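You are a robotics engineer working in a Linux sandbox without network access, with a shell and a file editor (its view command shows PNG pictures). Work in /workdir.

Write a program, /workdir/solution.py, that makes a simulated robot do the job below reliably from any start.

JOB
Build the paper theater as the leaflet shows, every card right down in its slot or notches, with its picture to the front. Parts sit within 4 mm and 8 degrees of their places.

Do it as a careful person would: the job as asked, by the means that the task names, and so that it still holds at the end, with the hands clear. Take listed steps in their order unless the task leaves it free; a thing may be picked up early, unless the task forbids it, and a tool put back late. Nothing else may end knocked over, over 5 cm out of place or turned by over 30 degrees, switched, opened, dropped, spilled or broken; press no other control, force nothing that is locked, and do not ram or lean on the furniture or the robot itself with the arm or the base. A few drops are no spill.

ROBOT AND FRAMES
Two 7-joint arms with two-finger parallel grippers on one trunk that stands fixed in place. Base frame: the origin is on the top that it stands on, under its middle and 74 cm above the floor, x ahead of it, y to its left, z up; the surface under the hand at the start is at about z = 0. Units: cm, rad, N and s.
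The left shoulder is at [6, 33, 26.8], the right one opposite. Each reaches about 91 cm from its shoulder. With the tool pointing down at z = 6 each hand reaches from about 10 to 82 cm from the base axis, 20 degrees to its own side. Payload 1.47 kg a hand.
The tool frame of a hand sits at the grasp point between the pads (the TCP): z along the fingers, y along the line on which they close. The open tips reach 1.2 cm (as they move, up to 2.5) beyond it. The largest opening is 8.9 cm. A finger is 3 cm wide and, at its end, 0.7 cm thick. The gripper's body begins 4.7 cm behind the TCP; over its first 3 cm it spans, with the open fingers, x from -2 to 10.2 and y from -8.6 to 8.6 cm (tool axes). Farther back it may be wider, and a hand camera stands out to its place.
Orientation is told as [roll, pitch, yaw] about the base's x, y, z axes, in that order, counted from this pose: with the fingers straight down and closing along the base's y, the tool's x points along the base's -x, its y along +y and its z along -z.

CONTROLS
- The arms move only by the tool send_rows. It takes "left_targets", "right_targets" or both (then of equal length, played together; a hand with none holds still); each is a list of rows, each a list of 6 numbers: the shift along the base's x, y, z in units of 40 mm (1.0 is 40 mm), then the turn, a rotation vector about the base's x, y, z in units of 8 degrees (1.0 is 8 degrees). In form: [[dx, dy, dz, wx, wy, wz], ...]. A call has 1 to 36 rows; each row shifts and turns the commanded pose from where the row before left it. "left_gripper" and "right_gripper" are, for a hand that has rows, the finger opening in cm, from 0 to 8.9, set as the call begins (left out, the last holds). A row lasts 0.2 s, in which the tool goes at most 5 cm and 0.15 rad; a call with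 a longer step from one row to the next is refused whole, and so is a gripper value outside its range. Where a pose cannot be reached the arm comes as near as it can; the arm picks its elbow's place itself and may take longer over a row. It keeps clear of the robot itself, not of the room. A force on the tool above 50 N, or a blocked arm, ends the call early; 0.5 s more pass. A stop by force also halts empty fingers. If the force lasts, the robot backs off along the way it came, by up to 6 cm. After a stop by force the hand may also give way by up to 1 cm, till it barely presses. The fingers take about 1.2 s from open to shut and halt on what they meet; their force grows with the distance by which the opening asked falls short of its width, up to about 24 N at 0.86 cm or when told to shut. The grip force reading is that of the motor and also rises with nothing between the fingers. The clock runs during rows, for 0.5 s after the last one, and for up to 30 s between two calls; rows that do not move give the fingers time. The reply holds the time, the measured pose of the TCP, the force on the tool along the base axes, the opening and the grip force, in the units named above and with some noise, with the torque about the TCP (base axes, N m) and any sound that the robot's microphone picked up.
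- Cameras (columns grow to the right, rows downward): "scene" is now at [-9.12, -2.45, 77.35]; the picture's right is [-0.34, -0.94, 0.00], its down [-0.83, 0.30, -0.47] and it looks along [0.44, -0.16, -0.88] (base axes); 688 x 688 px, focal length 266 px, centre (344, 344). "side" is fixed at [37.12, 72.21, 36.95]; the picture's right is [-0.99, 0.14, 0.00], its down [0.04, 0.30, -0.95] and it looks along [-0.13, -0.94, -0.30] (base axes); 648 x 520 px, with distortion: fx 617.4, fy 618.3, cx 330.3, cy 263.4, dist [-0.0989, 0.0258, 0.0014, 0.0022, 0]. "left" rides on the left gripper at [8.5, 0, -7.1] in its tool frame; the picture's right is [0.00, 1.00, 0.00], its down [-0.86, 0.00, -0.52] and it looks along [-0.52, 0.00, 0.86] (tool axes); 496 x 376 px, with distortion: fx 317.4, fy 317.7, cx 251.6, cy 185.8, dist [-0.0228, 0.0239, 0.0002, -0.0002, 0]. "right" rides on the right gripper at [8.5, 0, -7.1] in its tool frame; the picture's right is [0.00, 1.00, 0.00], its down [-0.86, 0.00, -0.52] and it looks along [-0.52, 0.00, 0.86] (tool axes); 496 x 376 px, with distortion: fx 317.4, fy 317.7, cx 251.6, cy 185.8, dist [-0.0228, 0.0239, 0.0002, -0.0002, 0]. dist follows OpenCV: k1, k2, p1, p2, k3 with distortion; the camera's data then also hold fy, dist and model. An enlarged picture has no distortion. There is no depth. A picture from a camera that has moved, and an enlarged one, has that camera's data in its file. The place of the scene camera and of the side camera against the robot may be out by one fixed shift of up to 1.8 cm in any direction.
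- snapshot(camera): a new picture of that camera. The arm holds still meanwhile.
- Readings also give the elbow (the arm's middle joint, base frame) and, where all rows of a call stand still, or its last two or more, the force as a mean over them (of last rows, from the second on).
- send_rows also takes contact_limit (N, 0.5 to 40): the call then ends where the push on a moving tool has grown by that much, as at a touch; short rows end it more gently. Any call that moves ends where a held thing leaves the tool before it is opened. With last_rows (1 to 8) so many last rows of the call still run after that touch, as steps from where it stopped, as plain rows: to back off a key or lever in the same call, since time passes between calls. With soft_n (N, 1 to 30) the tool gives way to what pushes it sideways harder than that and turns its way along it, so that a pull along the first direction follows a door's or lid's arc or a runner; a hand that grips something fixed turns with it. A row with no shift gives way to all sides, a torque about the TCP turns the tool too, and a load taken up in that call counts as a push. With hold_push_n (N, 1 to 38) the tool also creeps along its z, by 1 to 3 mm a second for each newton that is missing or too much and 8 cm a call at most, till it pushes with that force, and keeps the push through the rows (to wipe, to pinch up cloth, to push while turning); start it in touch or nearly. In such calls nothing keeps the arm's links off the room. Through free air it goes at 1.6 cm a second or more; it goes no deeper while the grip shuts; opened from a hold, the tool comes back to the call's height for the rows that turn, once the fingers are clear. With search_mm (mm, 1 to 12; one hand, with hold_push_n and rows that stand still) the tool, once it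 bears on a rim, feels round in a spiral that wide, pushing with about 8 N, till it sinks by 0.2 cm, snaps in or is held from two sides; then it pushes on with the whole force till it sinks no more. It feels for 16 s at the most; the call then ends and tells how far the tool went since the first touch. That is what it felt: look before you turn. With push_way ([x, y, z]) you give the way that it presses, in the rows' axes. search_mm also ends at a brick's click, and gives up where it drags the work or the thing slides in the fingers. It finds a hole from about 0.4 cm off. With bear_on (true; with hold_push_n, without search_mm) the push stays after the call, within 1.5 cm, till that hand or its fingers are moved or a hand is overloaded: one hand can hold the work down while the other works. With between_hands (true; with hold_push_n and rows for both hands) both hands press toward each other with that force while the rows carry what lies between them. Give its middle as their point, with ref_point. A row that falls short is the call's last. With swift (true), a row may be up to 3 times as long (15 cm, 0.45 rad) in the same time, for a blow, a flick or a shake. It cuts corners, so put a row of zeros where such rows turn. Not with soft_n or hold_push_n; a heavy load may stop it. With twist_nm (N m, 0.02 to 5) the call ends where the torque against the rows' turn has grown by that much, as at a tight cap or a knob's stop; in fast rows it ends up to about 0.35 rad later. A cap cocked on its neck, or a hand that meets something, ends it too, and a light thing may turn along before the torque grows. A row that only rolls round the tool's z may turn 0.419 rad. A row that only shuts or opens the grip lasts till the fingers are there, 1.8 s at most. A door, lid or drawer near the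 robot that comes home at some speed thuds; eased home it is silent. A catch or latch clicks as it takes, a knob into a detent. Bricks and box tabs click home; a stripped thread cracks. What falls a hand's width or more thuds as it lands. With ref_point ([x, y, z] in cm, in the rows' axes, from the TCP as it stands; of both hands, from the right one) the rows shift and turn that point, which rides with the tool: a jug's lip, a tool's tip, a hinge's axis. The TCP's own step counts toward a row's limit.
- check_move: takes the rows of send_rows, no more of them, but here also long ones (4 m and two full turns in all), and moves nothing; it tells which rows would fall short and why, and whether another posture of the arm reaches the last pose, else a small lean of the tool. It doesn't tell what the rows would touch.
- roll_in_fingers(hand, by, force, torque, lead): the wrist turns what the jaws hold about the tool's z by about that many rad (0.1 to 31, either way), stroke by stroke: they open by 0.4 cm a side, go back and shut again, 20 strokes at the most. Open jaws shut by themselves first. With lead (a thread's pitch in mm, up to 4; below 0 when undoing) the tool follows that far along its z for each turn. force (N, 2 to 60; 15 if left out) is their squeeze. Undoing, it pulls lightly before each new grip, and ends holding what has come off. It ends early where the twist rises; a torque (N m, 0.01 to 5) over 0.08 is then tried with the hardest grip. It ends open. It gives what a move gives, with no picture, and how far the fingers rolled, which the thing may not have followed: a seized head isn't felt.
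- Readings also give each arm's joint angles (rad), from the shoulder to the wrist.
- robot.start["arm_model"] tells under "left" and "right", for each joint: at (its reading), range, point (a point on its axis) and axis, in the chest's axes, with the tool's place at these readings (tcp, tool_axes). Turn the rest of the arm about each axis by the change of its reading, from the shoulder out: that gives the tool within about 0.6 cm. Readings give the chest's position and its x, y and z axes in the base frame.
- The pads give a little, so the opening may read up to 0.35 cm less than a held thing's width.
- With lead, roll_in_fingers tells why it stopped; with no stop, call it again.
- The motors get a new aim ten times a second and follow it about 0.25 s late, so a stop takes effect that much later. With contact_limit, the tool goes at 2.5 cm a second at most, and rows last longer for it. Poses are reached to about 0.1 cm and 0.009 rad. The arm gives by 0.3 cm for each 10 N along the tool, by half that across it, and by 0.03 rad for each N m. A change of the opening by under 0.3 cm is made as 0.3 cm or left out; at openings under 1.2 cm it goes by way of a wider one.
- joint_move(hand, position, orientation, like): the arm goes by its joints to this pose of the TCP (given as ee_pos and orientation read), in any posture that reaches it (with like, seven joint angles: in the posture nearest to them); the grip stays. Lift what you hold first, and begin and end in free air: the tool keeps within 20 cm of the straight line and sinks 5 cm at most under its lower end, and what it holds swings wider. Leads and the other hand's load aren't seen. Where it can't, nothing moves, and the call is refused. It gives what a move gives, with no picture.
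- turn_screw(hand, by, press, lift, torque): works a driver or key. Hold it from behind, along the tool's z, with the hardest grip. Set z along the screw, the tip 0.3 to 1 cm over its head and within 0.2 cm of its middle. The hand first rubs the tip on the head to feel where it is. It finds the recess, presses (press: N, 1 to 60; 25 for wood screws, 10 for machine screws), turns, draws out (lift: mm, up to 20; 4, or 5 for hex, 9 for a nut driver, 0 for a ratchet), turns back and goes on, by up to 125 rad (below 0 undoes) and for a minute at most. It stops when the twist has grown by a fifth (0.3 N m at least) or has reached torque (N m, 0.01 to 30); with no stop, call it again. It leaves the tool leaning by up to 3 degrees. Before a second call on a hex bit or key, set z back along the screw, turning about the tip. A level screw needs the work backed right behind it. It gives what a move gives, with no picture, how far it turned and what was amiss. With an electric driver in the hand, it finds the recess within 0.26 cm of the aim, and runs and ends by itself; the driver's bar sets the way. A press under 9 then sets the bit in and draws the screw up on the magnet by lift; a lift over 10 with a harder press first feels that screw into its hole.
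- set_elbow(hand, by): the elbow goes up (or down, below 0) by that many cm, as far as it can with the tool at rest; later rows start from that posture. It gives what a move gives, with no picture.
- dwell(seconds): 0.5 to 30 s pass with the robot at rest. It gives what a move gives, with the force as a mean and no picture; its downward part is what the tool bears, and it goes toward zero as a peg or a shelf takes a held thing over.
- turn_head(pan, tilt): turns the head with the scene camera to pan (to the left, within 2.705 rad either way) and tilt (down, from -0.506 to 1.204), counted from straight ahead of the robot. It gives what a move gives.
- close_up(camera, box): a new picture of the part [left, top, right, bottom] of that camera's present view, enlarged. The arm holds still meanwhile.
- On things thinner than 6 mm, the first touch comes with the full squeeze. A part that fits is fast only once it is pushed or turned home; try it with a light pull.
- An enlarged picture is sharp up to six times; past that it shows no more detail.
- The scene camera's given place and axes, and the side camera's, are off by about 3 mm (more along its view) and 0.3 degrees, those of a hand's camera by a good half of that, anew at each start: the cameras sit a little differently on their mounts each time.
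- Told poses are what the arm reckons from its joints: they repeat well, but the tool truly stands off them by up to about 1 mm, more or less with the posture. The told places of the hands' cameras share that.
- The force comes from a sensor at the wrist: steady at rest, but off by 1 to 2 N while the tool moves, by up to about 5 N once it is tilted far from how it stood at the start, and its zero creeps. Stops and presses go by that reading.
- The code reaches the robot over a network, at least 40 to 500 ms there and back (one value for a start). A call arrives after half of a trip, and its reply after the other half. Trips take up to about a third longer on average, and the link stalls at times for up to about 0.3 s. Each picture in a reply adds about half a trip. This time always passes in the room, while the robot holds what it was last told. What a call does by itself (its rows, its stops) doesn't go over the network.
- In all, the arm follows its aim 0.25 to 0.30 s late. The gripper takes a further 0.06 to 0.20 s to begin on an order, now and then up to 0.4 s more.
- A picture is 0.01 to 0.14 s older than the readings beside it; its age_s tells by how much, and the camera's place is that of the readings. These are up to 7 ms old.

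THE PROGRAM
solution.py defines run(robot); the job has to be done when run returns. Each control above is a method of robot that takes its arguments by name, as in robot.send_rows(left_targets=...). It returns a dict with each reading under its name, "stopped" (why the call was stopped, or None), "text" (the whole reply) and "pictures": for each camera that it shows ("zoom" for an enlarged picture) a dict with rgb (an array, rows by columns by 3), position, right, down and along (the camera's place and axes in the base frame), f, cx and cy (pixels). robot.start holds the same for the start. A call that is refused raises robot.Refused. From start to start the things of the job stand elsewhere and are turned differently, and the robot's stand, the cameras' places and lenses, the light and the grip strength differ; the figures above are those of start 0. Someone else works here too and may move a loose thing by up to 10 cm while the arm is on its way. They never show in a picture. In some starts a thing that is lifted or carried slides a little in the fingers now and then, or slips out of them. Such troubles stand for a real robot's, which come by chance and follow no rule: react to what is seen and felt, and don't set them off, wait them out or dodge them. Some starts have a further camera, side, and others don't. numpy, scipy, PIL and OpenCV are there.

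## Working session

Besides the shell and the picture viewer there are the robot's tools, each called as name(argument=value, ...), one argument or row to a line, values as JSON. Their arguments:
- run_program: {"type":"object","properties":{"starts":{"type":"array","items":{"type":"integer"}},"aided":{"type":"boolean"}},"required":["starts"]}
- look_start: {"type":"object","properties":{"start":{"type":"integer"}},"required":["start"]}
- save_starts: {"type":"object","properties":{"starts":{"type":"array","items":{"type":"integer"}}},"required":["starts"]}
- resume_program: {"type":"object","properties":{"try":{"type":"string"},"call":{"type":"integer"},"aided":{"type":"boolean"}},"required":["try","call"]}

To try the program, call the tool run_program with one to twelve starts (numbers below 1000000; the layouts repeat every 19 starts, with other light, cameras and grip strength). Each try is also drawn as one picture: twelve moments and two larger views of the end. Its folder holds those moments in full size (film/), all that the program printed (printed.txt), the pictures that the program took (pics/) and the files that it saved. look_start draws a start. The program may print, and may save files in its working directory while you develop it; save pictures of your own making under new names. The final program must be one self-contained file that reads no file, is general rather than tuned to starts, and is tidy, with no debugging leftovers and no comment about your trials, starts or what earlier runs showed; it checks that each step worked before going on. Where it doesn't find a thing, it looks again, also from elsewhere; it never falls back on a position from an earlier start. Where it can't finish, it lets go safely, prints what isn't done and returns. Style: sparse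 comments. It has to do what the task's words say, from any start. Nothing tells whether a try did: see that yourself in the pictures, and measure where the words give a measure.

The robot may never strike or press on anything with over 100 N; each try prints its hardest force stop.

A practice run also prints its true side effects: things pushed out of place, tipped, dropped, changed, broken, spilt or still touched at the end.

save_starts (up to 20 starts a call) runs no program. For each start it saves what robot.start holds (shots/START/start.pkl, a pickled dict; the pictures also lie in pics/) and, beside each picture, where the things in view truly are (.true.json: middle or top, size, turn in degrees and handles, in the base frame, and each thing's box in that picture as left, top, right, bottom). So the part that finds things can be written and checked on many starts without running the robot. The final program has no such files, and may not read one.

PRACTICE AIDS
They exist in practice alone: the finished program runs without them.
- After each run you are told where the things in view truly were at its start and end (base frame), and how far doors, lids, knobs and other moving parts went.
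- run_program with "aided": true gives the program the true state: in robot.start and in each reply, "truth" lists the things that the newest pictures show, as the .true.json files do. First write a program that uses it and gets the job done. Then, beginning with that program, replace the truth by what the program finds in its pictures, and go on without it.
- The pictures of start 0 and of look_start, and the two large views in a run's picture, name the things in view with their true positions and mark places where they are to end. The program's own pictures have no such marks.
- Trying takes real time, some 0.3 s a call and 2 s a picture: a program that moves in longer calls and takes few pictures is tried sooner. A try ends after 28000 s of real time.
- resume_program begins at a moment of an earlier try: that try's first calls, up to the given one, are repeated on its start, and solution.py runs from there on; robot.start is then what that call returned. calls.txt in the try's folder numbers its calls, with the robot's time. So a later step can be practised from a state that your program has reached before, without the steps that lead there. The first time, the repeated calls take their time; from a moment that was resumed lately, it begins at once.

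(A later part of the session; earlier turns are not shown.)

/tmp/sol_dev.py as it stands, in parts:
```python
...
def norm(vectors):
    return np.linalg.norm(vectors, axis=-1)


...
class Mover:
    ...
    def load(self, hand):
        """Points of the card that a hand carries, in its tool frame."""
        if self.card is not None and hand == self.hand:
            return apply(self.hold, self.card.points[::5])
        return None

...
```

```bash
cd /workdir; cat > dev/chk.py <<'EOF'
import numpy as np,sys
W=np.array([(0,6,7.7),(0,3.6,4.45),(-4.6,1.2,5.35),(3.4,1.2,4.55),(-1.2,-1.2,3.4),(5.6,-1.2,3.84),(0,-3.6,2.55),(0,-6,7.7),(-8,0,14.2),(8,0,14.2),(0,2.4,12.8),(0,-2.4,13.45)])
for l in sys.stdin:
    k,s=l.split(':')
    a=np.array([x.split() for x in s.split(';')],float); y=np.radians(a[0,3]); M=np.array([[np.cos(y),-np.sin(y),0],[np.sin(y),np.cos(y),0],[0,0,1]])
    e=np.linalg.norm((a[1:,:3]-(*a[0,:2],0))@M-W,axis=1); t=(a[1:,3]-a[0,3]+180)%360-180; t[8:10]=t[8:10]%180-90
    print(k,'max err %.1f mm (card %d), max turn %.0f'%(10*e.max(),e.argmax(),abs(t).max()))
EOF
python3 dev/chk.py <<'EOF'
103:24.0 -5.4 1.1 24;21.5 0.1 7.7 24;22.5 -2.1 4.5 24;19.3 -6.2 5.3 24;26.6 -2.9 4.6 24;23.3 -7.0 3.4 24;29.6 -4.2 3.8 24;25.5 -8.7 2.6 24;26.4 -10.9 7.7 24;16.6 -8.6 14.2 114;31.3 -2.2 14.2 -66;23.0 -3.2 12.8 24;24.9 -7.6 13.5 24
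104:37.7 1.7 1.1 149;34.7 -3.5 7.7 149;35.9 -1.4 4.5 149;41.0 -1.7 5.3 149;34.2 2.4 4.6 149;39.4 2.1 3.4 149;33.5 5.6 3.8 149;39.6 4.8 2.6 149;40.8 6.8 7.7 149;44.6 -2.4 14.2 59;30.9 5.8 14.2 59;36.5 -0.4 12.8 150;39.0 3.7 13.5 149
105:38.4 -0.3 1.1 -11;39.5 5.6 7.7 -11;39.0 3.3 4.5 -11;34.1 1.7 5.3 -11;42.0 0.3 4.6 -11;37.0 -1.2 3.4 -10;43.7 -2.5 3.8 -11;37.7 -3.8 2.6 -11;37.3 -6.2 7.7 -11;30.6 1.2 14.2 -101;46.3 -1.8 14.2 79;38.9 2.1 12.8 -11;38.0 -2.6 13.5 -11
106:36.0 -1.4 1.1 -96;42.0 -2.0 7.7 -96;39.6 -1.8 4.5 -96;37.7 3.1 5.3 -96;36.9 -4.9 4.6 -96;35.0 0.0 3.4 -96;34.3 -6.9 3.8 -96;32.5 -1.0 2.6 -96;30.1 -0.8 7.7 -96;36.8 6.6 14.2 174;35.2 -9.3 14.2 -6;38.4 -1.6 12.8 -96;33.7 -1.2 13.5 -96
107:30.8 1.1 1.1 -162;32.7 -4.6 7.7 -162;31.9 -2.3 4.5 -162;35.6 1.4 5.3 -162;27.9 -1.1 4.6 -162;31.7 2.7 3.4 -162;25.1 0.5 3.8 -162;29.8 4.6 2.6 -162;29.0 6.8 7.7 -162;38.4 3.6 14.2 -72;23.2 -1.3 14.2 -72;31.5 -1.1 12.8 -162;30.1 3.4 13.5 -162
108:21.1 13.2 1.1 -39;24.8 17.9 7.7 -39;23.4 16.0 4.5 -39;18.2 17.0 5.3 -39;24.5 12.0 4.6 -39;19.3 13.1 3.4 -39;24.7 8.8 3.8 -39;18.9 10.4 2.6 -39;17.4 8.5 7.7 -39;14.9 18.2 14.2 -129;27.3 8.2 14.2 51;22.6 15.1 12.8 -39;19.6 11.3 13.5 -39
109:32.4 0.3 1.1 166;31.0 -5.5 7.7 166;31.6 -3.2 4.5 166;36.6 -2.0 5.4 166;28.9 0.0 4.6 166;34.0 1.2 3.4 166;27.3 2.8 3.8 166;33.3 3.8 2.6 166;33.9 6.1 7.7 166;40.2 -1.6 14.2 -104;24.7 2.3 14.2 -104;31.9 -2.0 12.8 166;33.1 2.6 13.5 166
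110:37.0 -25.2 1.1 172;36.2 -31.1 7.7 172;36.5 -28.7 4.5 172;41.4 -27.0 5.4 172;33.5 -25.9 4.6 172;38.5 -24.2 3.4 172;31.6 -23.2 3.8 172;37.5 -21.6 2.6 172;37.8 -19.2 7.7 172;44.9 -26.3 14.2 82;29.1 -24.1 14.2 82;36.7 -27.6 12.8 172;37.4 -22.8 13.5 172
111:27.6 -6.9 1.1 -175;28.1 -12.8 7.7 -175;27.9 -10.5 4.5 -175;32.2 -7.7 5.4 -175;24.2 -8.4 4.6 -175;28.8 -5.6 3.4 -175;21.9 -6.2 3.8 -175;27.2 -3.3 2.6 -175;27.1 -0.9 7.7 -175;35.6 -6.2 14.2 -85;19.7 -7.6 14.2 -85;27.9 -9.2 12.8 -175;27.5 -4.4 13.5 -175
112:28.9 2.0 1.1 -82;34.9 2.9 7.7 -82;32.5 2.5 4.5 -82;29.5 6.7 5.4 -82;30.6 -1.2 4.6 -82;27.6 3.2 3.4 -82;28.5 -3.7 3.8 -82;25.4 1.4 2.6 -82;23.0 1.2 7.7 -82;27.8 9.9 14.2 -172;30.1 -5.9 14.2 8;31.3 2.4 12.8 -82;26.6 1.6 13.5 -82
113:34.8 -7.3 1.1 -4;35.2 -1.3 7.7 -4;35.1 -3.7 4.5 -4;30.3 -5.8 5.3 -4;38.3 -6.3 4.6 -4;33.5 -8.4 3.4 -4;40.4 -8.9 3.8 -4;34.6 -10.9 2.6 -4;34.4 -13.3 7.7 -4;26.9 -6.7 14.2 86;42.8 -7.8 14.2 86;35.0 -4.9 12.8 -4;34.7 -9.7 13.5 -4
114:36.9 -12.0 1.1 -136;41.0 -16.4 7.7 -136;39.4 -14.6 4.5 -136;41.0 -9.7 5.3 -136;35.2 -15.3 4.6 -136;36.9 -10.3 3.4 -136;32.0 -15.1 3.8 -136;34.4 -9.4 2.6 -136;32.7 -7.7 7.7 -136;42.6 -6.5 14.2 134;31.1 -17.6 14.2 -46;38.5 -13.7 12.8 -136;35.3 -10.3 13.5 -136
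EOF
awk '/recover pine tree #151/,/== cottage/' runs/064_start108/log.txt | grep -v "picture\|line STOP\| look (" | cut -c1-170 | head -90
```

```text
103 max err 1.1 mm (card 8), max turn 0
104 max err 1.1 mm (card 0), max turn 1
105 max err 1.2 mm (card 1), max turn 1
106 max err 1.1 mm (card 11), max turn 0
107 max err 1.6 mm (card 4), max turn 0
108 max err 1.4 mm (card 4), max turn 0
109 max err 1.5 mm (card 4), max turn 0
110 max err 1.5 mm (card 4), max turn 0
111 max err 1.6 mm (card 11), max turn 0
112 max err 1.9 mm (card 4), max turn 0
113 max err 1.1 mm (card 5), max turn 0
114 max err 1.3 mm (card 3), max turn 0
>> recover pine tree #151 t354
  #163 verdict n3 r1.36 l0.64 c(18.4 6.9 2.4) n[ 0.  0. -1.] up[ 0.88 -0.47  0.  ] mid [18.9  6.6  2.4] 
  no grasp
  slide right c6.3 n20 press lean 0 edge -4.99 turn 0 to c(0.1 15.7 2.4) n[ 0.  0. -1.] up[ 0.88 -0.47  0.  ]
    #172 wiped err [-0.   -0.11 -0.42] [5. 5. 2.] F [0.3, 0.4, -0.4]
   SHORT #174 row 5 (row 5: the arm would meet the other arm; short by 1.4 cm and 0.0 rad)
>> recover pine tree #174 t426
   SHORT #175 row 1 (row 1: the arm would meet the other arm; short by 2.0 cm and 0.0 rad)
    #177 swing posture off [-0.751  0.464  0.111 -0.491 -2.587 -2.59   2.574]
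  #181 verdict n1 r0.37 l0.02 c(-6.9 14.8 0.2) n[-0.  0.  1.] up[ 0.35  0.94 -0.  ] mid [-6.7 15.4  0.1] 
  #186 verdict n2 r0.50 l0.04 c(-12.5 7.8 0.1) n[-0.  0.  1.] up[ 0.2   0.98 -0.  ] mid [-12.4   8.4   0.1] 
  #190 verdict n3 r0.47 l0.01 c(-20.5 5.3 0.2) n[ 0. -0.  1.] up[ 1.   -0.09 -0.  ] mid [-19.9   5.2   0.2] 
  #194 verdict n4 r0.46 l0.00 c(-9.7 7.8 0.2) n[ 0. -0. -1.] up[-0.84  0.54 -0.  ] mid [-10.2   8.1   0.2] 
  #205 verdict n3 r1.29 l0.75 c(13.2 8.1 1.7) n[-0.32 -0.4   0.86] up[ 0.84 -0.55  0.06] mid [13.7  7.8  1.7] 
  no grasp
  slide left c6.5 n9 shove lean 0 edge -4.99 turn -11 to c(7.9 8.1 1.7) n[-0.39 -0.33  0.86] up[ 0.72 -0.69  0.06]
    #211 wiped err [-0.    0.1   0.03] [-6. -4.  3.] F [-0.1, 0.0, -0.8]
>> recover pine tree #213 t529
  #221 verdict n2 r1.40 l0.54 c(12.4 7.1 0.2) n[ 0. -0. -1.] up[ 0.91 -0.42  0.  ] mid [13.   6.8  0.2] 
  no grasp
  slide right c7.0 n14 press lean 0 edge -4.99 turn -0 to c(0.1 15.5 0.2) n[ 0. -0. -1.] up[ 0.91 -0.42  0.  ]
    #230 wiped err [ 0.1  -0.01  0.05] [ 4. -3.  1.] F [3.5, -2.3, 9.2]
   SHORT #232 row 4 (row 4: the arm would meet the other arm; short by 0.6 cm and 0.0 rad)
>> recover pine tree #232 t596
   SHORT #233 row 1 (row 1: the arm would meet the other arm; short by 2.4 cm and 0.0 rad)
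  #239 verdict n1 r0.42 l0.03 c(-7.5 19.7 0.2) n[ 0. -0.  1.] up[-0.47  0.88  0.  ] mid [-7.8 20.2  0.2] 
  #244 verdict n2 r0.51 l0.01 c(-12.5 6.7 0.2) n[-0. -0.  1.] up[ 0. -1. -0.] mid [-12.5   6.1   0.2] 
  #248 verdict n3 r1.32 l0.88 c(1.0 15.1 0.2) n[-0.  0. -1.] up[ 0.9  -0.43 -0.  ] mid [ 1.5 14.8  0.2] 
  no grasp
  slide left c10.9 n9 shove lean 0 edge -4.99 turn -53 to c(-0.9 16.7 0.2) n[-0.  0. -1.] up[ 0.19 -0.98 -0.  ]
    #258 wiped err [ 0.02 -0.02  0.07] [-3.  2. -6.] F [-0.4, 0.0, -0.6]
>> recover pine tree #260 t677
  #265 verdict n1 r0.35 l0.01 c(-9.0 17.6 0.2) n[ 0. -0.  1.] up[ 0.79 -0.62 -0.  ] mid [-8.5 17.2  0.2] 
  #270 verdict n2 r0.56 l0.04 c(-16.5 4.5 0.2) n[0. 0. 1.] up[ 1.  -0.1 -0. ] mid [-15.9   4.4   0.2] 
  #271 verdict n2 r0.56 l0.04 c(-16.5 4.5 0.2) n[0. 0. 1.] up[ 1.  -0.1 -0. ] mid [-15.9   4.4   0.2] 
  #275 verdict n3 r1.25 l0.75 c(0.7 16.6 0.2) n[0. 0. 1.] up[ 0.75 -0.67 -0.  ] mid [ 1.1 16.3  0.2] 
  no grasp
  slide left c8.8 n9 shove lean 25 edge -4.99 turn -55 to c(-0.5 16.2 0.2) n[ 0. -0.  1.] up[-0.12 -0.99 -0.  ]
    #283 wiped err [-0.01  0.    0.  ] [ 3. -4. -1.] F [-0.5, 0.1, -0.5]
>> recover pine tree #285 t754
  #290 verdict n1 r0.38 l0.01 c(-7.3 17.3 0.2) n[-0.  0. -1.] up[ 0.43 -0.9  -0.  ] mid [-7.  16.7  0.2] 
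  #295 verdict n2 r1.14 l0.65 c(-1.6 17.4 0.2) n[ 0. -0. -1.] up[ 0.23 -0.97  0.  ] mid [-1.4 16.8  0.2] 
  no grasp
  slide left c12.6 n9 shove lean 25 edge -4.99 turn -45 to c(-1.9 15.4 0.2) n[-0. -0. -1.] up[-0.52 -0.86  0.  ]
    #304 wiped err [-0.02 -0.06  0.  ] [ 1. -1.  5.] F [-0.1, 0.3, -0.6]
>> recover pine tree #306 t824
  #312 verdict n1 r0.40 l0.02 c(-7.6 18.1 0.1) n[-0. -0.  1.] up[-0.44  0.9   0.  ] mid [-7.9 18.7  0.1] 
  #317 verdict n2 r0.56 l0.04 c(-19.3 9.9 0.1) n[ 0. -0. -1.] up[-0.36  0.93 -0.  ] mid [-19.5  10.5   0.1] 
  #318 verdict n2 r0.56 l0.04 c(-19.3 9.9 0.1) n[ 0. -0. -1.] up[-0.36  0.93 -0.  ] mid [-19.5  10.5   0.1] 
  #322 verdict n3 r1.23 l0.67 c(-2.3 16.1 0.2) n[ 0. -0. -1.] up[ 0.06 -1.    0.  ] mid [-2.3 15.5  0.2] 
  no grasp
  slide left c16.1 n3 press lean 25 edge -4.99 turn 0 to c(-0.8 16.0 0.2) n[ 0. -0. -1.] up[ 0.06 -1.    0.  ]
    #330 wiped err [-0.31 -0.11  0.05] [-8. 14. -1.] F [-4.6, 0.1, 9.0]
>> recover pine tree #332 t898
  #337 verdict n1 r0.35 l0.00 c(-7.3 11.3 0.2) n[-0.  0. -1.] up[ 0.43 -0.91 -0.  ] mid [-7.  10.8  0.2] 
  #342 verdict n2 r1.17 l0.68 c(-1.0 16.1 0.2) n[-0.  0.  1.] up[ 0.06 -1.    0.  ] mid [-1.  15.5  0.2] 
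  no grasp
  slide left c10.8 n8 shove lean 25 edge -4.99 turn -38 to c(-2.3 15.6 0.2) n[0. 0. 1.] up[-0.57 -0.82  0.  ]
    #351 wiped err [-0.07  0.01  0.04] [-1.  2. -5.] F [-0.4, 0.3, -0.6]
>> recover pine tree #353 t963
  #358 verdict n1 r1.20 l0.22 c(-2.7 16.4 0.1) n[0. 0. 1.] up[-0.26 -0.97  0.  ] mid [-2.8 15.8  0.1] 
  #363 verdict n2 r1.32 l0.50 c(-2.7 16.4 0.2) n[-0. -0. -1.] up[-0.26 -0.97  0.  ] mid [-2.9 15.8  0.2] 
  no grasp
  slide left c16.1 n3 press lean 25 edge -4.99 turn 0 to c(-1.3 16.3 0.2) n[-0. -0. -1.] up[-0.26 -0.97  0.  ]
    #370 wiped err [-0.38 -0.21  0.03] [-11.   9.   3.] F [-4.6, 0.9, 9.5]
>> recover pine tree #372 t1020
  #377 verdict n1 r0.37 l0.00 c(-7.0 14.9 0.1) n[ 0. -0. -1.] up[ 0.36  0.93 -0.  ] mid [-6.7 15.4  0.1] 
  #382 verdict n2 r0.51 l0.02 c(-10.2 7.7 0.2) n[-0. -0. -1.] up[ 1.    0.05 -0.  ] mid [-9.6  7.7  0.2] 
  #383 verdict n2 r0.51 l0.02 c(-10.2 7.7 0.2) n[-0. -0. -1.] up[ 1.    0.05 -0.  ] mid [-9.6  7.7  0.2] 
  #387 verdict n3 r1.30 l0.76 c(-1.4 16.2 0.2) n[0. 0. 1.] up[-0.25 -0.97  0.  ] mid [-1.5 15.7  0.2] 
  no grasp
  slide left c13.5 n9 shove lean 0 edge -4.99 turn -56 to c(-2.2 16.9 0.2) n[ 0. -0.  1.] up[-0.94 -0.33  0.  ]
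   STOP #394 send_rows stopped in row 13 (left hand): the force on the tool passed its limit at 50 N (the readings are from after the stop); the commanded pose is now the
    #397 wiped err [0.01 0.05 0.06] [-4.  0.  3.] F [-0.3, 0.4, -0.6]
>> recover pine tree #399 t1100
  #404 verdict n1 r0.35 l0.00 c(-8.1 18.3 0.1) n[ 0. -0.  1.] up[ 0.93 -0.37 -0.  ] mid [-7.6 18.   0.1] 
  #409 verdict n2 r1.08 l0.55 c(-2.2 18.0 0.2) n[0. 0. 1.] up[-0.85 -0.53  0.  ] mid [-2.7 17.7  0.2] 
  grasp left c10.1 lean -0 tip(-0.9 7.6) pitch 0 z[ 0.85  0.53 -0.  ] -> theater base
  #418 shut True 0.27 [-0.1, 0.6, -0.7]
    #422 swing posture off [ 0.456  0.255  0.042 -0.019 -0.296  0.071  0.361]
  #425 show q0.98 d [-0.369 -0.511] -0.00° raw [-0.35 -0.63]
    #431 line ok   z1.36 err [-0.08 -0.   -0.04] [-2.  4.  2.] F [-0.1, 0.4, -0.8] 0.27 8
  fed -0.04
  press with left yaw 0 lean 12 tip [0.  0.  9.3] cost 0.0
  pressed
  #461 inspected views 5 night 0.62+0.25/459 hill 0.80+0.19/374 pine 0.55+0.05/185 
== cottage #461 t1240 left cost 3.2 lean -0 u 0.0
```

```bash
cd /workdir; cat src/c_vision3.py
```

```text
# ---------------------------------------------------------------- getting hold of a fallen card

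MAP_CELL = 0.25
MAP = np.stack(np.meshgrid(np.arange(-30, 74, MAP_CELL), np.arange(-76, 76, MAP_CELL), 0, indexing="ij"), -1)[:, :, 0]
FEET = ((0, 0, 5.7), (6, 33, 7.7), (6, -33, 7.7))
HEADINGS = 24
AWKWARD = 16
GAPE = 1.7

Grasp = namedtuple("Grasp", "cost plan tool opening")
Slide = namedtuple("Slide", "cost hand station tools bears_down")


def table_edge(overview):
    """How far forward the table's front edge lies."""
    x, y = np.arange(3, -28, -0.1), np.r_[-20:-11, 12:21]
    strange = overview.at(np.stack(np.broadcast_arrays(x[None], y[:, None], 0), -1), overview.strange)[1]
    rough = x[np.argmax(np.median(strange, axis=0) > 0)]
    edges = Edges(np.stack(np.broadcast_arrays(rough, y, 0), 1), np.tile([1.0, 0, 0], (len(y), 1)))
    _, off, shows = nearest_edges(overview.view, np.eye(4), edges, None, 0.7)
    return rough + np.median(off[shows]) if shows.any() else -np.inf


def map_cells(points):
    cells = np.rint((points[..., :2] - MAP[0, 0, :2]) / MAP_CELL).astype(int)
    return tuple(np.clip(cells[..., axis], 0, MAP.shape[axis] - 1) for axis in (0, 1))


def distance_to(mask):
    return cv2.distanceTransform((~mask).astype(np.uint8), cv2.DIST_L2, 5) * MAP_CELL


@functools.cache
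def hand_points(opening, step):
    """Points all over the gripper's surface."""
    points = []
    for box in hand_boxes(opening) + np.tile([-0.08, 0.08], 3):
        axes = [np.linspace(a, b, 2 + int((b - a) / step)) for a, b in box.reshape(3, 2)]
        grid = np.stack(np.meshgrid(*axes), -1).reshape(-1, 3)
        points.append(grid[((grid == box[0::2]) | (grid == box[1::2])).any(1)])
    return np.vstack(points)


class Terrain:
    """How high things stand on the table: the known ones, and whatever else the sightings show."""

    def __init__(self, boards, cards, sightings, fallen=np.zeros((0, 3))):
        self.boards, self.edge = boards, table_edge(sightings[0])
        self.standing = np.vstack([apply(card.berth.pose, card.fine) for card in cards])
        bare, covered, under_card = np.zeros((3, *MAP.shape[:2]), bool)
        for sighting in sightings:
            in_sight, strange = sighting.at(MAP, sighting.strange)
            bare |= in_sight & (strange < -0.5)
            covered |= in_sight & (strange > 0.5)
        under_card[map_cells(fallen)] = True
        to_feet = np.min([norm(MAP[..., :2] - (x, y)) - radius for x, y, radius in FEET], 0)
        things = covered & ~bare & ~grown(under_card, 13) & (to_feet > 1) & (MAP[..., 0] > self.edge + 0.8)
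        things = grown(~grown(~things, 5), 5)
        tops = np.zeros(things.shape, np.float32)
        np.maximum.at(tops, map_cells(self.standing), self.standing[:, 2] + 0.1)
        self.heights = np.max([top_under(boards, MAP), cv2.dilate(tops, np.ones((3, 3))), 3.0 * (to_feet < 0),
                               things * np.minimum(10 + 1.2 * distance_to(~things), 27)], 0).astype(np.float32)
        self.heights[MAP[..., 0] < self.edge + 0.25] = -70
        self.highest = cv2.dilate(self.heights, cv2.getStructuringElement(cv2.MORPH_ELLIPSE, (37, 37)))

    def under(self, points):
        return self.heights[map_cells(points)]

    def around(self, points):
        return self.highest[map_cells(points)]

    def clearance(self, tools, opening, step=0.6):
        """How high the gripper is above all things, for each of its poses."""
        tools = np.asarray(tools)
        points = hand_points(opening, step) @ tools[..., :3, :3].swapaxes(-1, -2) + tools[..., None, :3, 3]
        return (points[..., 2] - self.under(points)).min(-1)


@functools.cache
def all_grips(card):
    """The usual grips, and others all round the outline that give the pads enough to hold."""
    grips, flat = list(card.grips), card.fine[:, ::2]
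    for lean in np.radians(np.arange(-165, 181, 15)):
        axes = np.array([(math.cos(lean), -math.sin(lean)), (-math.sin(lean), -math.cos(lean))])
        across, along = axes @ flat.T
        for aside in np.linspace(across.min() + 0.7, across.max() - 0.7, 2 * int(np.ptp(across) / 2.4) + 1):
            beneath = along[np.abs(across - aside) < 1.4]
            for depth in (2.1, 1.6, 1.2):
                tip = beneath.min() + depth
                area, (u, z) = 0.04 * (beneath < tip).sum(), (aside, tip) @ axes
                leverage = abs(aside - axes[0] @ card.centre[::2])
                if area > 1.2:
                    grips.append(Grip(u, z, lean, 1.5 + 2 * min(abs(lean), 1.5) + 0.25 * leverage
                                      + 0.8 * short_of(area, 4) + 1.5 * short_of(depth, 2)))
    body = hand_boxes(1)[14:]
    return [grip for grip in grips
            if max(box_distance(body, apply(holding(grip, flip), card.points)) for flip in (0, np.pi)) > 0.3]


def is_awkward(grip, flip):
    """Whether a card held so cannot be stood up."""
    return abs(grip.lean) > deg(80) or holding(grip, flip)[0, 2] < -0.1


def cheapest_ways(costs, start, turn_length):
    """From a start in a grid of costs by heading, x and y: the cost of getting to each node, and the node before."""
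    nodes = np.arange(costs.size).reshape(costs.shape)
    links = []
    for step in ((1, 0, 0), (0, 1, 0), (0, 0, 1), (0, 1, 1), (0, 1, -1)):
        weights = (costs + np.roll(costs, step, (0, 1, 2))) / 2 * (turn_length if step[0] else math.hypot(*step))
        usable = np.isfinite(weights)
        links.append((weights[usable], nodes[usable], np.roll(nodes, step, (0, 1, 2))[usable]))
    weights, heads, tails = map(np.concatenate, zip(*links))
    graph = csr_matrix((weights, (heads, tails)), (costs.size,) * 2)
    totals, before = dijkstra(graph, directed=False, indices=nodes[start], return_predecessors=True)
    return totals.reshape(costs.shape), before


class Salvage:
    """Plans for a card that lies at some pose: to take it by its faces, or to slide it to the table's edge for that."""

    def __init__(self, planner, card, pose, terrain, failed):
        self.planner, self.card, self.pose, self.terrain, self.failed = planner, card, pose, terrain, failed
        self.centre, self.slope = apply(pose, card.centre), math.acos(min(abs(pose[2, 1]), 1))
        self.landing = functools.cache(self.best_landing)

    def best_landing(self, hand, grip, flip):
        if is_awkward(grip, flip):
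            return Landing(AWKWARD, None, None, None)
        return self.planner.landing(self.card, hand, holding(grip, flip), self.card.seats, self.card.rests, AWKWARD)

    def hand_cost(self, hand):
        return 0.06 * norm(self.centre - self.planner.arms[hand].points[0])

    def doubt(self, hand, tool):
        """What speaks against a tool pose because ones like it have failed."""
        return sum((3 + 2 * (hand == its_hand)) * are_close(tool, other, 2.5, 0.4)
                   + 1.5 * are_close(tool, other, 1.5, 4) for its_hand, other in self.failed)

    def approach(self, hand, tool, card_pose, opening):
        """The station for moving the open fingers over a card's edge; its cost tells of any crowding."""
        points = apply(card_pose, self.card.points)
        local = apply(inverse(tool), points)
        back = tool @ shift(z=local[np.abs(local[:, 0]) < 2, 2].min() - TIP - 1.2)
        way = [tool, (tool + back) / 2] + [shift(z=up) @ back for up in (0, 2, 5, 9, 14)]
        gap = self.terrain.clearance(way, opening).min()
        if gap < 0 or min(box_distance(hand_boxes(opening), apply(inverse(pose), points)) for pose in way) < 0.35:
            return Station(99, back, None)
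        station = self.planner.station(hand, back, max(CRUISE + 5 - back[2, 3], 5), self.terrain, [tool])
        return station._replace(cost=station.cost + 8 * short_of(gap, 0.3))

    def grasp(self):
        """The best way to take the card as it lies; one that leads to no berth is awkward."""
        options = []
        for grip, flip in itertools.product(all_grips(self.card), (0, np.pi)):
            square = self.pose @ inverse(holding(grip, flip))
            for pitch, wider in ((0, 0), (20, 0.2), (-20, 0.2), (40, 0.5), (-40, 0.5)):
                cost = grip.cost + AWKWARD * is_awkward(grip, flip) + (pitch / 16) ** 2
                tool = square @ shift(z=TIP - 0.6) @ turn(x=deg(pitch)) @ shift(z=0.6 - TIP)
                if tool[2, 2] < 0.3 and self.terrain.clearance(tool, GAPE + wider, 20) > 0:
                    options += [(cost + self.hand_cost(hand) + self.doubt(hand, tool),
                                 hand, grip, flip, tool, GAPE + wider) for hand in HANDS]
        best = Grasp(TOO_COSTLY, None, None, None)
        for cost, hand, grip, flip, tool, opening in sorted(options, key=lambda option: option[0])[:600]:
            if cost + 1 >= best.cost:
                break
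            pick = self.approach(hand, tool, self.pose, opening)
            if cost + pick.cost < best.cost:
                landing = self.landing(hand, grip, flip)
                cost += pick.cost + (landing.cost if cost < AWKWARD or landing.berth else 0)
                plan = Plan(cost, hand, holding(grip, flip), pick, landing)
                best = min(best, Grasp(cost, plan, tool, opening), key=by_cost)
        return best

    def way_out(self, tool):
        """The shift after which the grasped card can be lifted without hooking under a standing one."""
        standing, points = KDTree(self.terrain.standing), apply(self.pose, self.card.points)

        def cost(way):
            path = np.vstack([np.linspace(0, way, 1 + int(4 * norm(way))), np.linspace(way, way + (0, 0, 14), 57)])
            hits = np.isfinite(standing.query(points + path[:, None], distance_upper_bound=0.17)[0]).sum()
            gap = self.terrain.clearance([shift(*place) @ tool for place in np.linspace(0, way, 6)], 0.3).min()
            return hits + 5 * norm(way[:2]) + 0.1 * way[2] + 1e4 * (gap < 0)

        level = np.cross(self.pose[:3, 1], (0, 0, 1))
        return min((aside * level + (0, 0, up) for aside in range(-8, 9, 2) for up in (4, 7)), key=cost)

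    def edge_goals(self, hand):
        """By heading, poses of the card part way over the table's edge at which a level hand takes it well."""
        card, edge = self.card, self.terrain.edge
        lying = (shift(z=HALF_THICK) @ turn(z=yaw_of(self.pose)) @ turn(x=math.copysign(np.pi / 2, self.pose[2, 1]))
                 @ shift(*-card.centre))
        grips = [(grip, flip) for grip in all_grips(card) for flip in (0, np.pi) if not is_awkward(grip, flip)]
        holds = np.array([holding(*grip) for grip in grips])
        for heading in range(HEADINGS):
            pose = turn(z=2 * np.pi * heading / HEADINGS) @ lying
            tools = pose @ inverse(holds)
            inside = -0.3 - tools[:, 0] @ (0, 0, TIP, 1) - 1.55 * np.abs(tools[:, 0, 0])
            costs = [grip.cost for grip, _ in grips] + 12 * (1 - tools[:, 0, 2]) + short_of(inside, 1.5)
            usable = np.flatnonzero((tools[:, 0, 2] > 0.85) & (inside > 0.7))
            for k in sorted(usable, key=costs.item)[:4]:
                landing = self.landing(hand, *grips[k])
                if landing.berth:
                    forward = shift(edge + inside[k])
                    yield costs[k] + landing.cost, heading, forward @ tools[k], forward @ pose
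                    break

    def sliding_costs(self, nodes):
        """What it costs to have the card at nodes of the map, by its heading, and how much of it is on obstacles."""
        terrain, rim = self.terrain, apply(self.pose, self.card.points)
        blocked = terrain.heights > 0.3
        for board in terrain.boards:
            if rim[:, 2].min() > board.top - 0.3 and top_under([board], self.centre):
                blocked &= (top_under([board], MAP) == 0) | (terrain.heights > board.top + 0.3)
        nearness = short_of(distance_to(blocked), 1.6) ** 2 + 3 * blocked
        overlaps = np.zeros((2, HEADINGS, *blocked[nodes].shape))
        for k in range(HEADINGS):
            footprint = np.zeros((101, 101), np.float32)
            flat = apply(turn(z=2 * np.pi * k / HEADINGS) @ shift(*-self.centre) @ self.pose, self.card.fine)
            footprint[tuple(np.rint(flat[:, :2].T / MAP_CELL).astype(int) + 50)] = MAP_CELL ** 2
            overlaps[:, k] = [cv2.filter2D(np.float32(field), -1, footprint)[nodes] for field in (blocked, nearness)]
        inside = MAP[nodes][..., 0] - terrain.edge
        costs = (1 + np.maximum(overlaps[1], 0) + 0.3 * short_of(distance_to(terrain.heights > 6)[nodes], 8)
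                 + sum(0.4 * short_of(norm(MAP[nodes] - (x, y, 0)), radius + 8) for x, y, radius in FEET)
                 + 2 * short_of(inside, 4) + np.where(inside > 0.2, 0, np.inf))
        costs[:, [0, -1]] = costs[:, :, [0, -1]] = np.inf
        return costs, overlaps[0]

    def way_to_edge(self):
        """Moves (x, y, yaw) from where the card lies, about a cm apart, along the best way to the table's edge."""
        cell = map_cells(self.centre)
        nodes = tuple(slice(index % 4, None, 4) for index in cell)
        start, places = (0, cell[0] // 4, cell[1] // 4), MAP[nodes][..., :2]
        away = norm(places - self.centre[:2])
        costs, overlap = self.sliding_costs(nodes)
        costs[overlap > 0.3 + overlap[start] * (away < 9)] = np.inf
        elbow_room = distance_to(self.terrain.heights > 0.3)[nodes] - norm(self.card.points - self.card.centre).max()
        totals, before = cheapest_ways(costs, start, 4 + 0.02 * away + 0.5 * short_of(elbow_room, 4))
        ends = []
        for hand, arm in self.planner.arms.items():
            for cost, heading, tool, goal in self.edge_goals(hand):
                row = np.abs(places[:, 0, 0] - apply(goal, self.card.centre)[0] - 0.3).argmin()
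                for column, y in enumerate(places[0, :, 1]):
                    total = totals[heading, row, column] + 8 * cost + 0.5 * (abs(y - arm.points[0, 1]) - 17) ** 2
                    ends.append((total, hand, shift(y=y) @ tool, shift(y=y) @ goal, (heading, row, column)))
        for total, hand, tool, goal, node in sorted(ends, key=lambda end: end[0])[:80]:
            if total < np.inf and self.approach(hand, tool, goal, GAPE).cost + self.doubt(hand, tool) < 6:
                indices = [np.ravel_multi_index(node, costs.shape)]
                while before[indices[0]] >= 0:
                    indices.insert(0, before[indices[0]])
                headings, rows, columns = np.unravel_index(indices + indices[-1:], costs.shape)
                way = places[rows, columns] - self.centre[:2]
                way[0], way[-1] = 0, (apply(goal, self.card.centre) - self.centre)[:2]
                way[1:-1] = gaussian_filter1d(way, 1.5, axis=0, mode="nearest")[1:-1]
                return np.column_stack([way, np.unwrap(2 * np.pi * headings / HEADINGS)])
        return None

    def motions(self, moves):
        return shift(*self.centre) @ np.array([planar(*move) for move in moves]) @ shift(*-self.centre)

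    def presses(self, moves):
        """Ways for the shut fingertips to bear on the card and take it along: their costs and the tool's poses."""
        card, motions = self.card, self.motions(moves)
        firm = cv2.erode(card.mask, np.ones((8, 8)), borderValue=0)[::4, ::4]
        spots = apply(self.pose, upright(np.argwhere(firm.T) * 0.4 - (10, 0))) + (0, 0, HALF_THICK)
        hollow = spots[:, 2] - self.terrain.under(spots) - 2 * HALF_THICK
        costs = 0.3 * norm(spots - self.centre) + 3 * short_of(-hollow, -0.15)
        usable = np.flatnonzero(hollow < 1.3)
        for k in {*spread_over(usable, 12), usable[costs[usable].argmin()]} if len(usable) else ():
            levels = self.terrain.under(spots[k] + motions[:, :3, 3] - (0.4, 0, 0))
            count = np.argmin(np.r_[np.abs(levels - levels[0]) < 0.2, False])
            for yaw, lean in itertools.product(np.radians(np.arange(0, 360, 30)), np.radians([0, 25, -25])):
                tool = shift(*spots[k]) @ turn(z=yaw) @ turn(y=lean) @ shift(-1.3 * np.sign(lean)) @ ON_TIPTOE
                # Dragged along the line on which they close, the fingers chatter.
                chatter = abs(tool[:2, 1] @ moves[-1, :2]) / (norm(moves[-1]) + 0.01)
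                cost = costs[k] + 6 * abs(lean) + 4 * chatter ** 2 + 12 * (1 - count / len(moves))
                yield cost, motions[:count] @ tool

    def shoves(self, move):
        """Ways for the side of the shut fingers to push on the card's rim so that it makes about this move."""
        points, spread = apply(self.pose, self.card.points), norm(self.card.inside - self.card.centre).mean()
        wanted = move * (1, 1, spread)
        for bearing in np.radians(np.arange(0, 360, 20)):
            frame = planar(*self.centre[:2], bearing)
            along, across, heights = apply(inverse(frame), points).T
            for aside in np.linspace(across.min() + 0.3, across.max() - 0.3, 9):
                first, grazed = (np.where(np.abs(across - aside) < half, along, np.inf).argmin() for half in (0.5, 1))
                effect = np.r_[frame[:2, 0], -across[first] / spread]
                likeness = effect @ wanted / (norm(effect) * norm(wanted))
                touching = frame @ shift(along[first], aside)
                level = self.terrain.under(apply(touching, corners((-4.3, -0.6, -0.8, 0.8, 0, 0)))).max()
                if likeness > 0.45 and along[first] < along[grazed] + 0.4 and 0 <= level < heights[first] + 0.05:
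                    motions = self.motions(np.linspace(0, effect / (1, 1, spread) * norm(wanted) / norm(effect), 8))
                    hindered = np.mean(self.terrain.under(apply(motions[-1], points)) > heights + 0.2)
                    for lean, flip in itertools.product((0, deg(25)), (0, np.pi)):
                        stance = shift(z=level) @ turn(y=lean) @ shift(-1.55) @ turn(z=flip) @ ON_TIPTOE
                        ready = touching @ shift(-1) @ stance
                        passed = apply(inverse(ready), np.vstack([points, points - (0, 0, 2)]))
                        if box_distance(hand_boxes(0), passed) > 0.3:
                            cost = 12 * (1 - likeness + hindered ** 0.5) + 4 * lean
                            yield cost, np.array([ready, *motions @ touching @ stance])

    def slide(self):
        """The best way to get the card a stage on; a turn, and the last bit to the edge, are stages of their own."""
        way = self.way_to_edge() if self.slope < deg(42) else None
        if way is None:
            return None
        straight = np.argmax(np.r_[way[:, 2] != 0, True])
        count = straight - 4 * (straight == len(way) > 10)
        if self.slope > deg(4):
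            rim = apply(self.pose, self.card.points)
            lies_flat = [self.terrain.under(rim + (x, y, 0)).max() < 0.3 for x, y, _ in way]
            count = min(count, 4 + np.argmax(lies_flat + [True]))
        must_turn = straight < min(4, len(way))
        handicap = -8 if must_turn or self.slope > deg(14) else 8
        move = way[min(straight + 3, len(way) - 1) if must_turn else min(count - 1, 7)]
        strokes = ([(cost + max(-handicap, 0), tools, True) for cost, tools in self.presses(way[:count])]
                   + [(cost + max(handicap, 0), tools, False) for cost, tools in self.shoves(move)])
        options = []
        for cost, tools, bears_down in strokes:
            if len(tools):
                inside = (tools @ inverse(tools[1 - bears_down]))[:, 0] @ np.r_[self.centre, 1] - self.terrain.edge
                going = (self.terrain.clearance(shift(z=0.5) @ tools, 0, 1.6) > 0) & (bears_down | (inside > 2.5))
                reach = np.argmin(np.r_[going, False])
                for count, hand in itertools.product({reach, reach // 2, reach // 4}, HANDS):
                    if count > 2 - bears_down:
                        shortness = 12 * (1 - count / len(tools)) + 8 / count
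                        options.append((cost + shortness + self.hand_cost(hand) + self.doubt(hand, tools[0]),
                                        hand, tools[:count], bears_down))
        best = Slide(TOO_COSTLY, *[None] * 4)
        for cost, hand, tools, bears_down in sorted(options, key=lambda option: option[0])[:200]:
            if cost + 1 >= best.cost:
                break
            if self.terrain.clearance(shift(z=0.5) @ tools, 0).min() > 0:
                rise = CRUISE + 3 - tools[0, 2, 3]
                station = self.planner.station(hand, tools[0], rise, self.terrain, tools[::-3][::-1])
                best = min(best, Slide(cost + station.cost, hand, station, tools, bears_down), key=by_cost)
        return best if best.hand else None


def laying_station(planner, terrain, card, hand, hold):
    """The station for setting a held card down aslant where the table is bare, so that it comes to lie flat."""
    room = distance_to((terrain.heights > 0.3) | (terrain.heights < 0))
    points, options = apply(hold, card.points), []
    for yaw, tilt in itertools.product(np.radians(np.arange(0, 360, 30)), (deg(45), -deg(45))):
        tool = turn(z=yaw) @ turn(x=tilt) @ TOOL_DOWN
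        lowest = apply(tool, np.vstack([points, hand_points(3, 20)]))[:, 2].min()
        tool = shift(*-apply(tool @ hold, card.centre)[:2], 0.5 - lowest) @ tool
        lying = apply(tool, points * (1, 1, 1.4) - (0, 0, 0.4 * points[:, 2].max()))
        for x, y in itertools.product(range(4, 25, 4), range(-24, 25, 4)):
            crowding = short_of(room[map_cells(lying + (x, y, 0))].min(), 4)
            far = math.hypot(x - 8, y - 16 * planner.arms[hand].side)
            options.append((crowding ** 2 + 0.1 * far, shift(x, y) @ tool))
    best = Station(TOO_COSTLY, None, None)
    for cost, tool in sorted(options, key=lambda option: option[0]):
        if cost + 1 >= best.cost:
            break
        away = tool @ shift(z=-7)
        if terrain.clearance([tool, away, shift(z=4) @ tool], 3).min() > 0:
            station = planner.station(hand, tool, CRUISE, terrain, [away])
            best = min(best, station._replace(cost=cost + station.cost), key=by_cost)
    if best.posture is None:
        raise Trouble("there is no room to lay the card down")
    return best
```

```bash
cd /workdir; cat > /tmp/q.py <<'EOF'
import pickle,numpy as np,sys
np.set_printoptions(precision=2,suppress=True,linewidth=200)
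d=pickle.load(open('runs/%s/log.pkl'%sys.argv[1],'rb')); h=sys.argv[4]
for n,name,k,r in d['log']:
    if int(sys.argv[2])<=n<=int(sys.argv[3]):
        t=k.get(h+'_targets'); 
        print(n,name,{a:b for a,b in k.items() if 'targets' not in a and a not in('like','position','orientation')},(len(t),np.sum(t,0)*[4,4,4,8,8,8]) if t else '')
        if 'refused' not in r: print('     t',r['t'],r[h+'_ee_pos'],r[h+'_orientation'],'F',r[h+'_ft_force'],'T',r[h+'_ft_torque'],'q',r[h+'_joint angles'],'o',r[h+'_opening'],(r.get('stopped') or '')[:150],[ (a,r[a]) for a in r if 'hear' in a or 'reach' in a])
EOF
python3 /tmp/q.py 064_start108 388 399 left; grep -n "#39[3-8]" runs/064_start108/log.txt | cut -c1-200
```

```text
388 send_rows {'left_gripper': 0} (3, array([0., 0., 0., 0., 0., 0.]))
     t 1069.0 [7.89, 12.78, 22.53] [0.004, -0.26, 2.812] F [-0.3, 0.1, -0.8] T [-0.01, -0.02, -0.01] q [1.267, -0.869, -0.024, 2.723, 0.19, 1.447, 0.885] o 0.0  []
389 joint_move {'hand': 'left'} 
     t 1071.3 [7.74, 12.55, 22.9] [0.04, -0.103, 1.573] F [-0.3, 0.3, -0.8] T [-0.05, -0.04, -0.01] q [1.723, -0.913, -0.208, 2.712, -0.122, 1.435, 0.059] o 0.0  []
390 joint_move {'hand': 'left'} 
     t 1073.0 [7.49, 10.67, 22.29] [0.068, -0.019, 0.538] F [-0.2, 0.1, -0.7] T [-0.02, -0.03, -0.02] q [2.07, -0.953, -0.452, 2.704, -0.335, 1.414, -0.731] o 0.0  []
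391 joint_move {'hand': 'left'} 
     t 1074.7 [-0.56, 9.75, 22.52] [0.0, -0.007, -0.7] F [-0.1, 0.3, -0.9] T [-0.05, -0.02, 0.0] q [2.559, -1.005, -0.543, 2.697, -0.466, 1.398, -1.51] o 0.0  []
392 send_rows {'contact_limit': 5} (36, array([  0.  ,   0.  , -17.65,   0.  ,   0.  ,   0.  ]))
     t 1082.7 [-0.56, 9.75, 4.83] [0.0, -0.005, -0.697] F [-0.2, 0.3, -0.7] T [-0.05, -0.03, -0.01] q [2.56, -0.567, -0.935, 2.998, -0.789, 0.661, -1.459] o 0.0  []
393 send_rows {'contact_limit': 5} (2, array([ 0. ,  0. , -0.4,  0. ,  0. ,  0. ]))
     t 1083.7 [-0.55, 9.73, 4.44] [0.0, -0.005, -0.697] F [0.0, 0.3, -0.7] T [-0.05, 0.0, 0.0] q [2.569, -0.539, -0.948, 2.998, -0.792, 0.634, -1.459] o 0.0  []
394 send_rows {'contact_limit': 6} (18, array([ 0.  ,  0.02, -3.49,  0.23,  0.23, -0.11]))
     t 1086.8 [-0.55, 9.83, 2.45] [0.0, 0.002, -0.696] F [-0.1, 1.0, 0.6] T [-0.06, -0.04, -0.01] q [2.618, -0.405, -1.019, 3.007, -0.794, 0.489, -1.47] o 0.0 stopped in row 13 (left hand): the force on the tool passed its limit at 50 N (the readings are from after the stop); the commanded pose is now the me []
395 send_rows {} (2, array([0.  , 0.  , 0.07, 0.  , 0.  , 0.  ]))
     t 1087.8 [-0.57, 9.8, 2.56] [-0.002, 0.002, -0.698] F [-0.3, 0.2, -0.9] T [-0.04, -0.05, -0.02] q [2.615, -0.412, -1.016, 3.005, -0.794, 0.494, -1.47] o 0.0  []
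396 send_rows {'contact_limit': 4} (36, array([ -6.36,   3.68,   0.  ,   0.  ,  -0.11, -54.66]))
     t 1095.7 [-6.91, 13.46, 2.52] [0.0, -0.003, -1.646] F [-0.1, 0.3, -0.7] T [-0.03, -0.03, -0.01] q [2.911, -0.449, -1.026, 3.025, -0.855, 0.517, -2.072] o 0.0  []
397 send_rows {'contact_limit': 4} (1, array([-0.12,  0.15,  0.  ,  0.  ,  0.  , -1.6 ]))
     t 1096.5 [-7.04, 13.68, 2.51] [0.0, -0.004, -1.676] F [-0.3, 0.4, -0.6] T [-0.07, -0.05, -0.01] q [2.916, -0.454, -1.025, 3.028, -0.859, 0.518, -2.091] o 0.0  []
398 send_rows {} (4, array([0., 0., 2., 0., 0., 0.]))
     t 1097.9 [-7.02, 13.66, 4.54] [0.0, -0.005, -1.674] F [-0.1, 0.4, -0.9] T [-0.07, -0.01, -0.01] q [2.875, -0.609, -0.967, 3.023, -0.848, 0.679, -2.093] o 0.0  []
399 send_rows {} (8, array([ 0.  ,  0.  , 17.75,  0.  ,  0.  ,  0.  ]))
     t 1100.2 [-7.09, 13.71, 22.28] [-0.002, 0.0, -1.676] F [0.0, 0.3, -0.9] T [-0.05, 0.0, -0.01] q [2.721, -0.981, -0.435, 2.731, -0.365, 1.358, -2.269] o 0.0  []
125:   STOP #394 send_rows stopped in row 13 (left hand): the force on the tool passed its limit at 50 N (the readings are from after the stop); the commanded pose is now the measured one
126:    #394 line STOP z2.45 err [ 0.05  0.06 -1.5 ] [ 0.  2. -2.] F [-0.1, 1.0, 0.6] 0.0 6
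127:    #397 wiped err [0.01 0.05 0.06] [-4.  0.  3.] F [-0.3, 0.4, -0.6]
```

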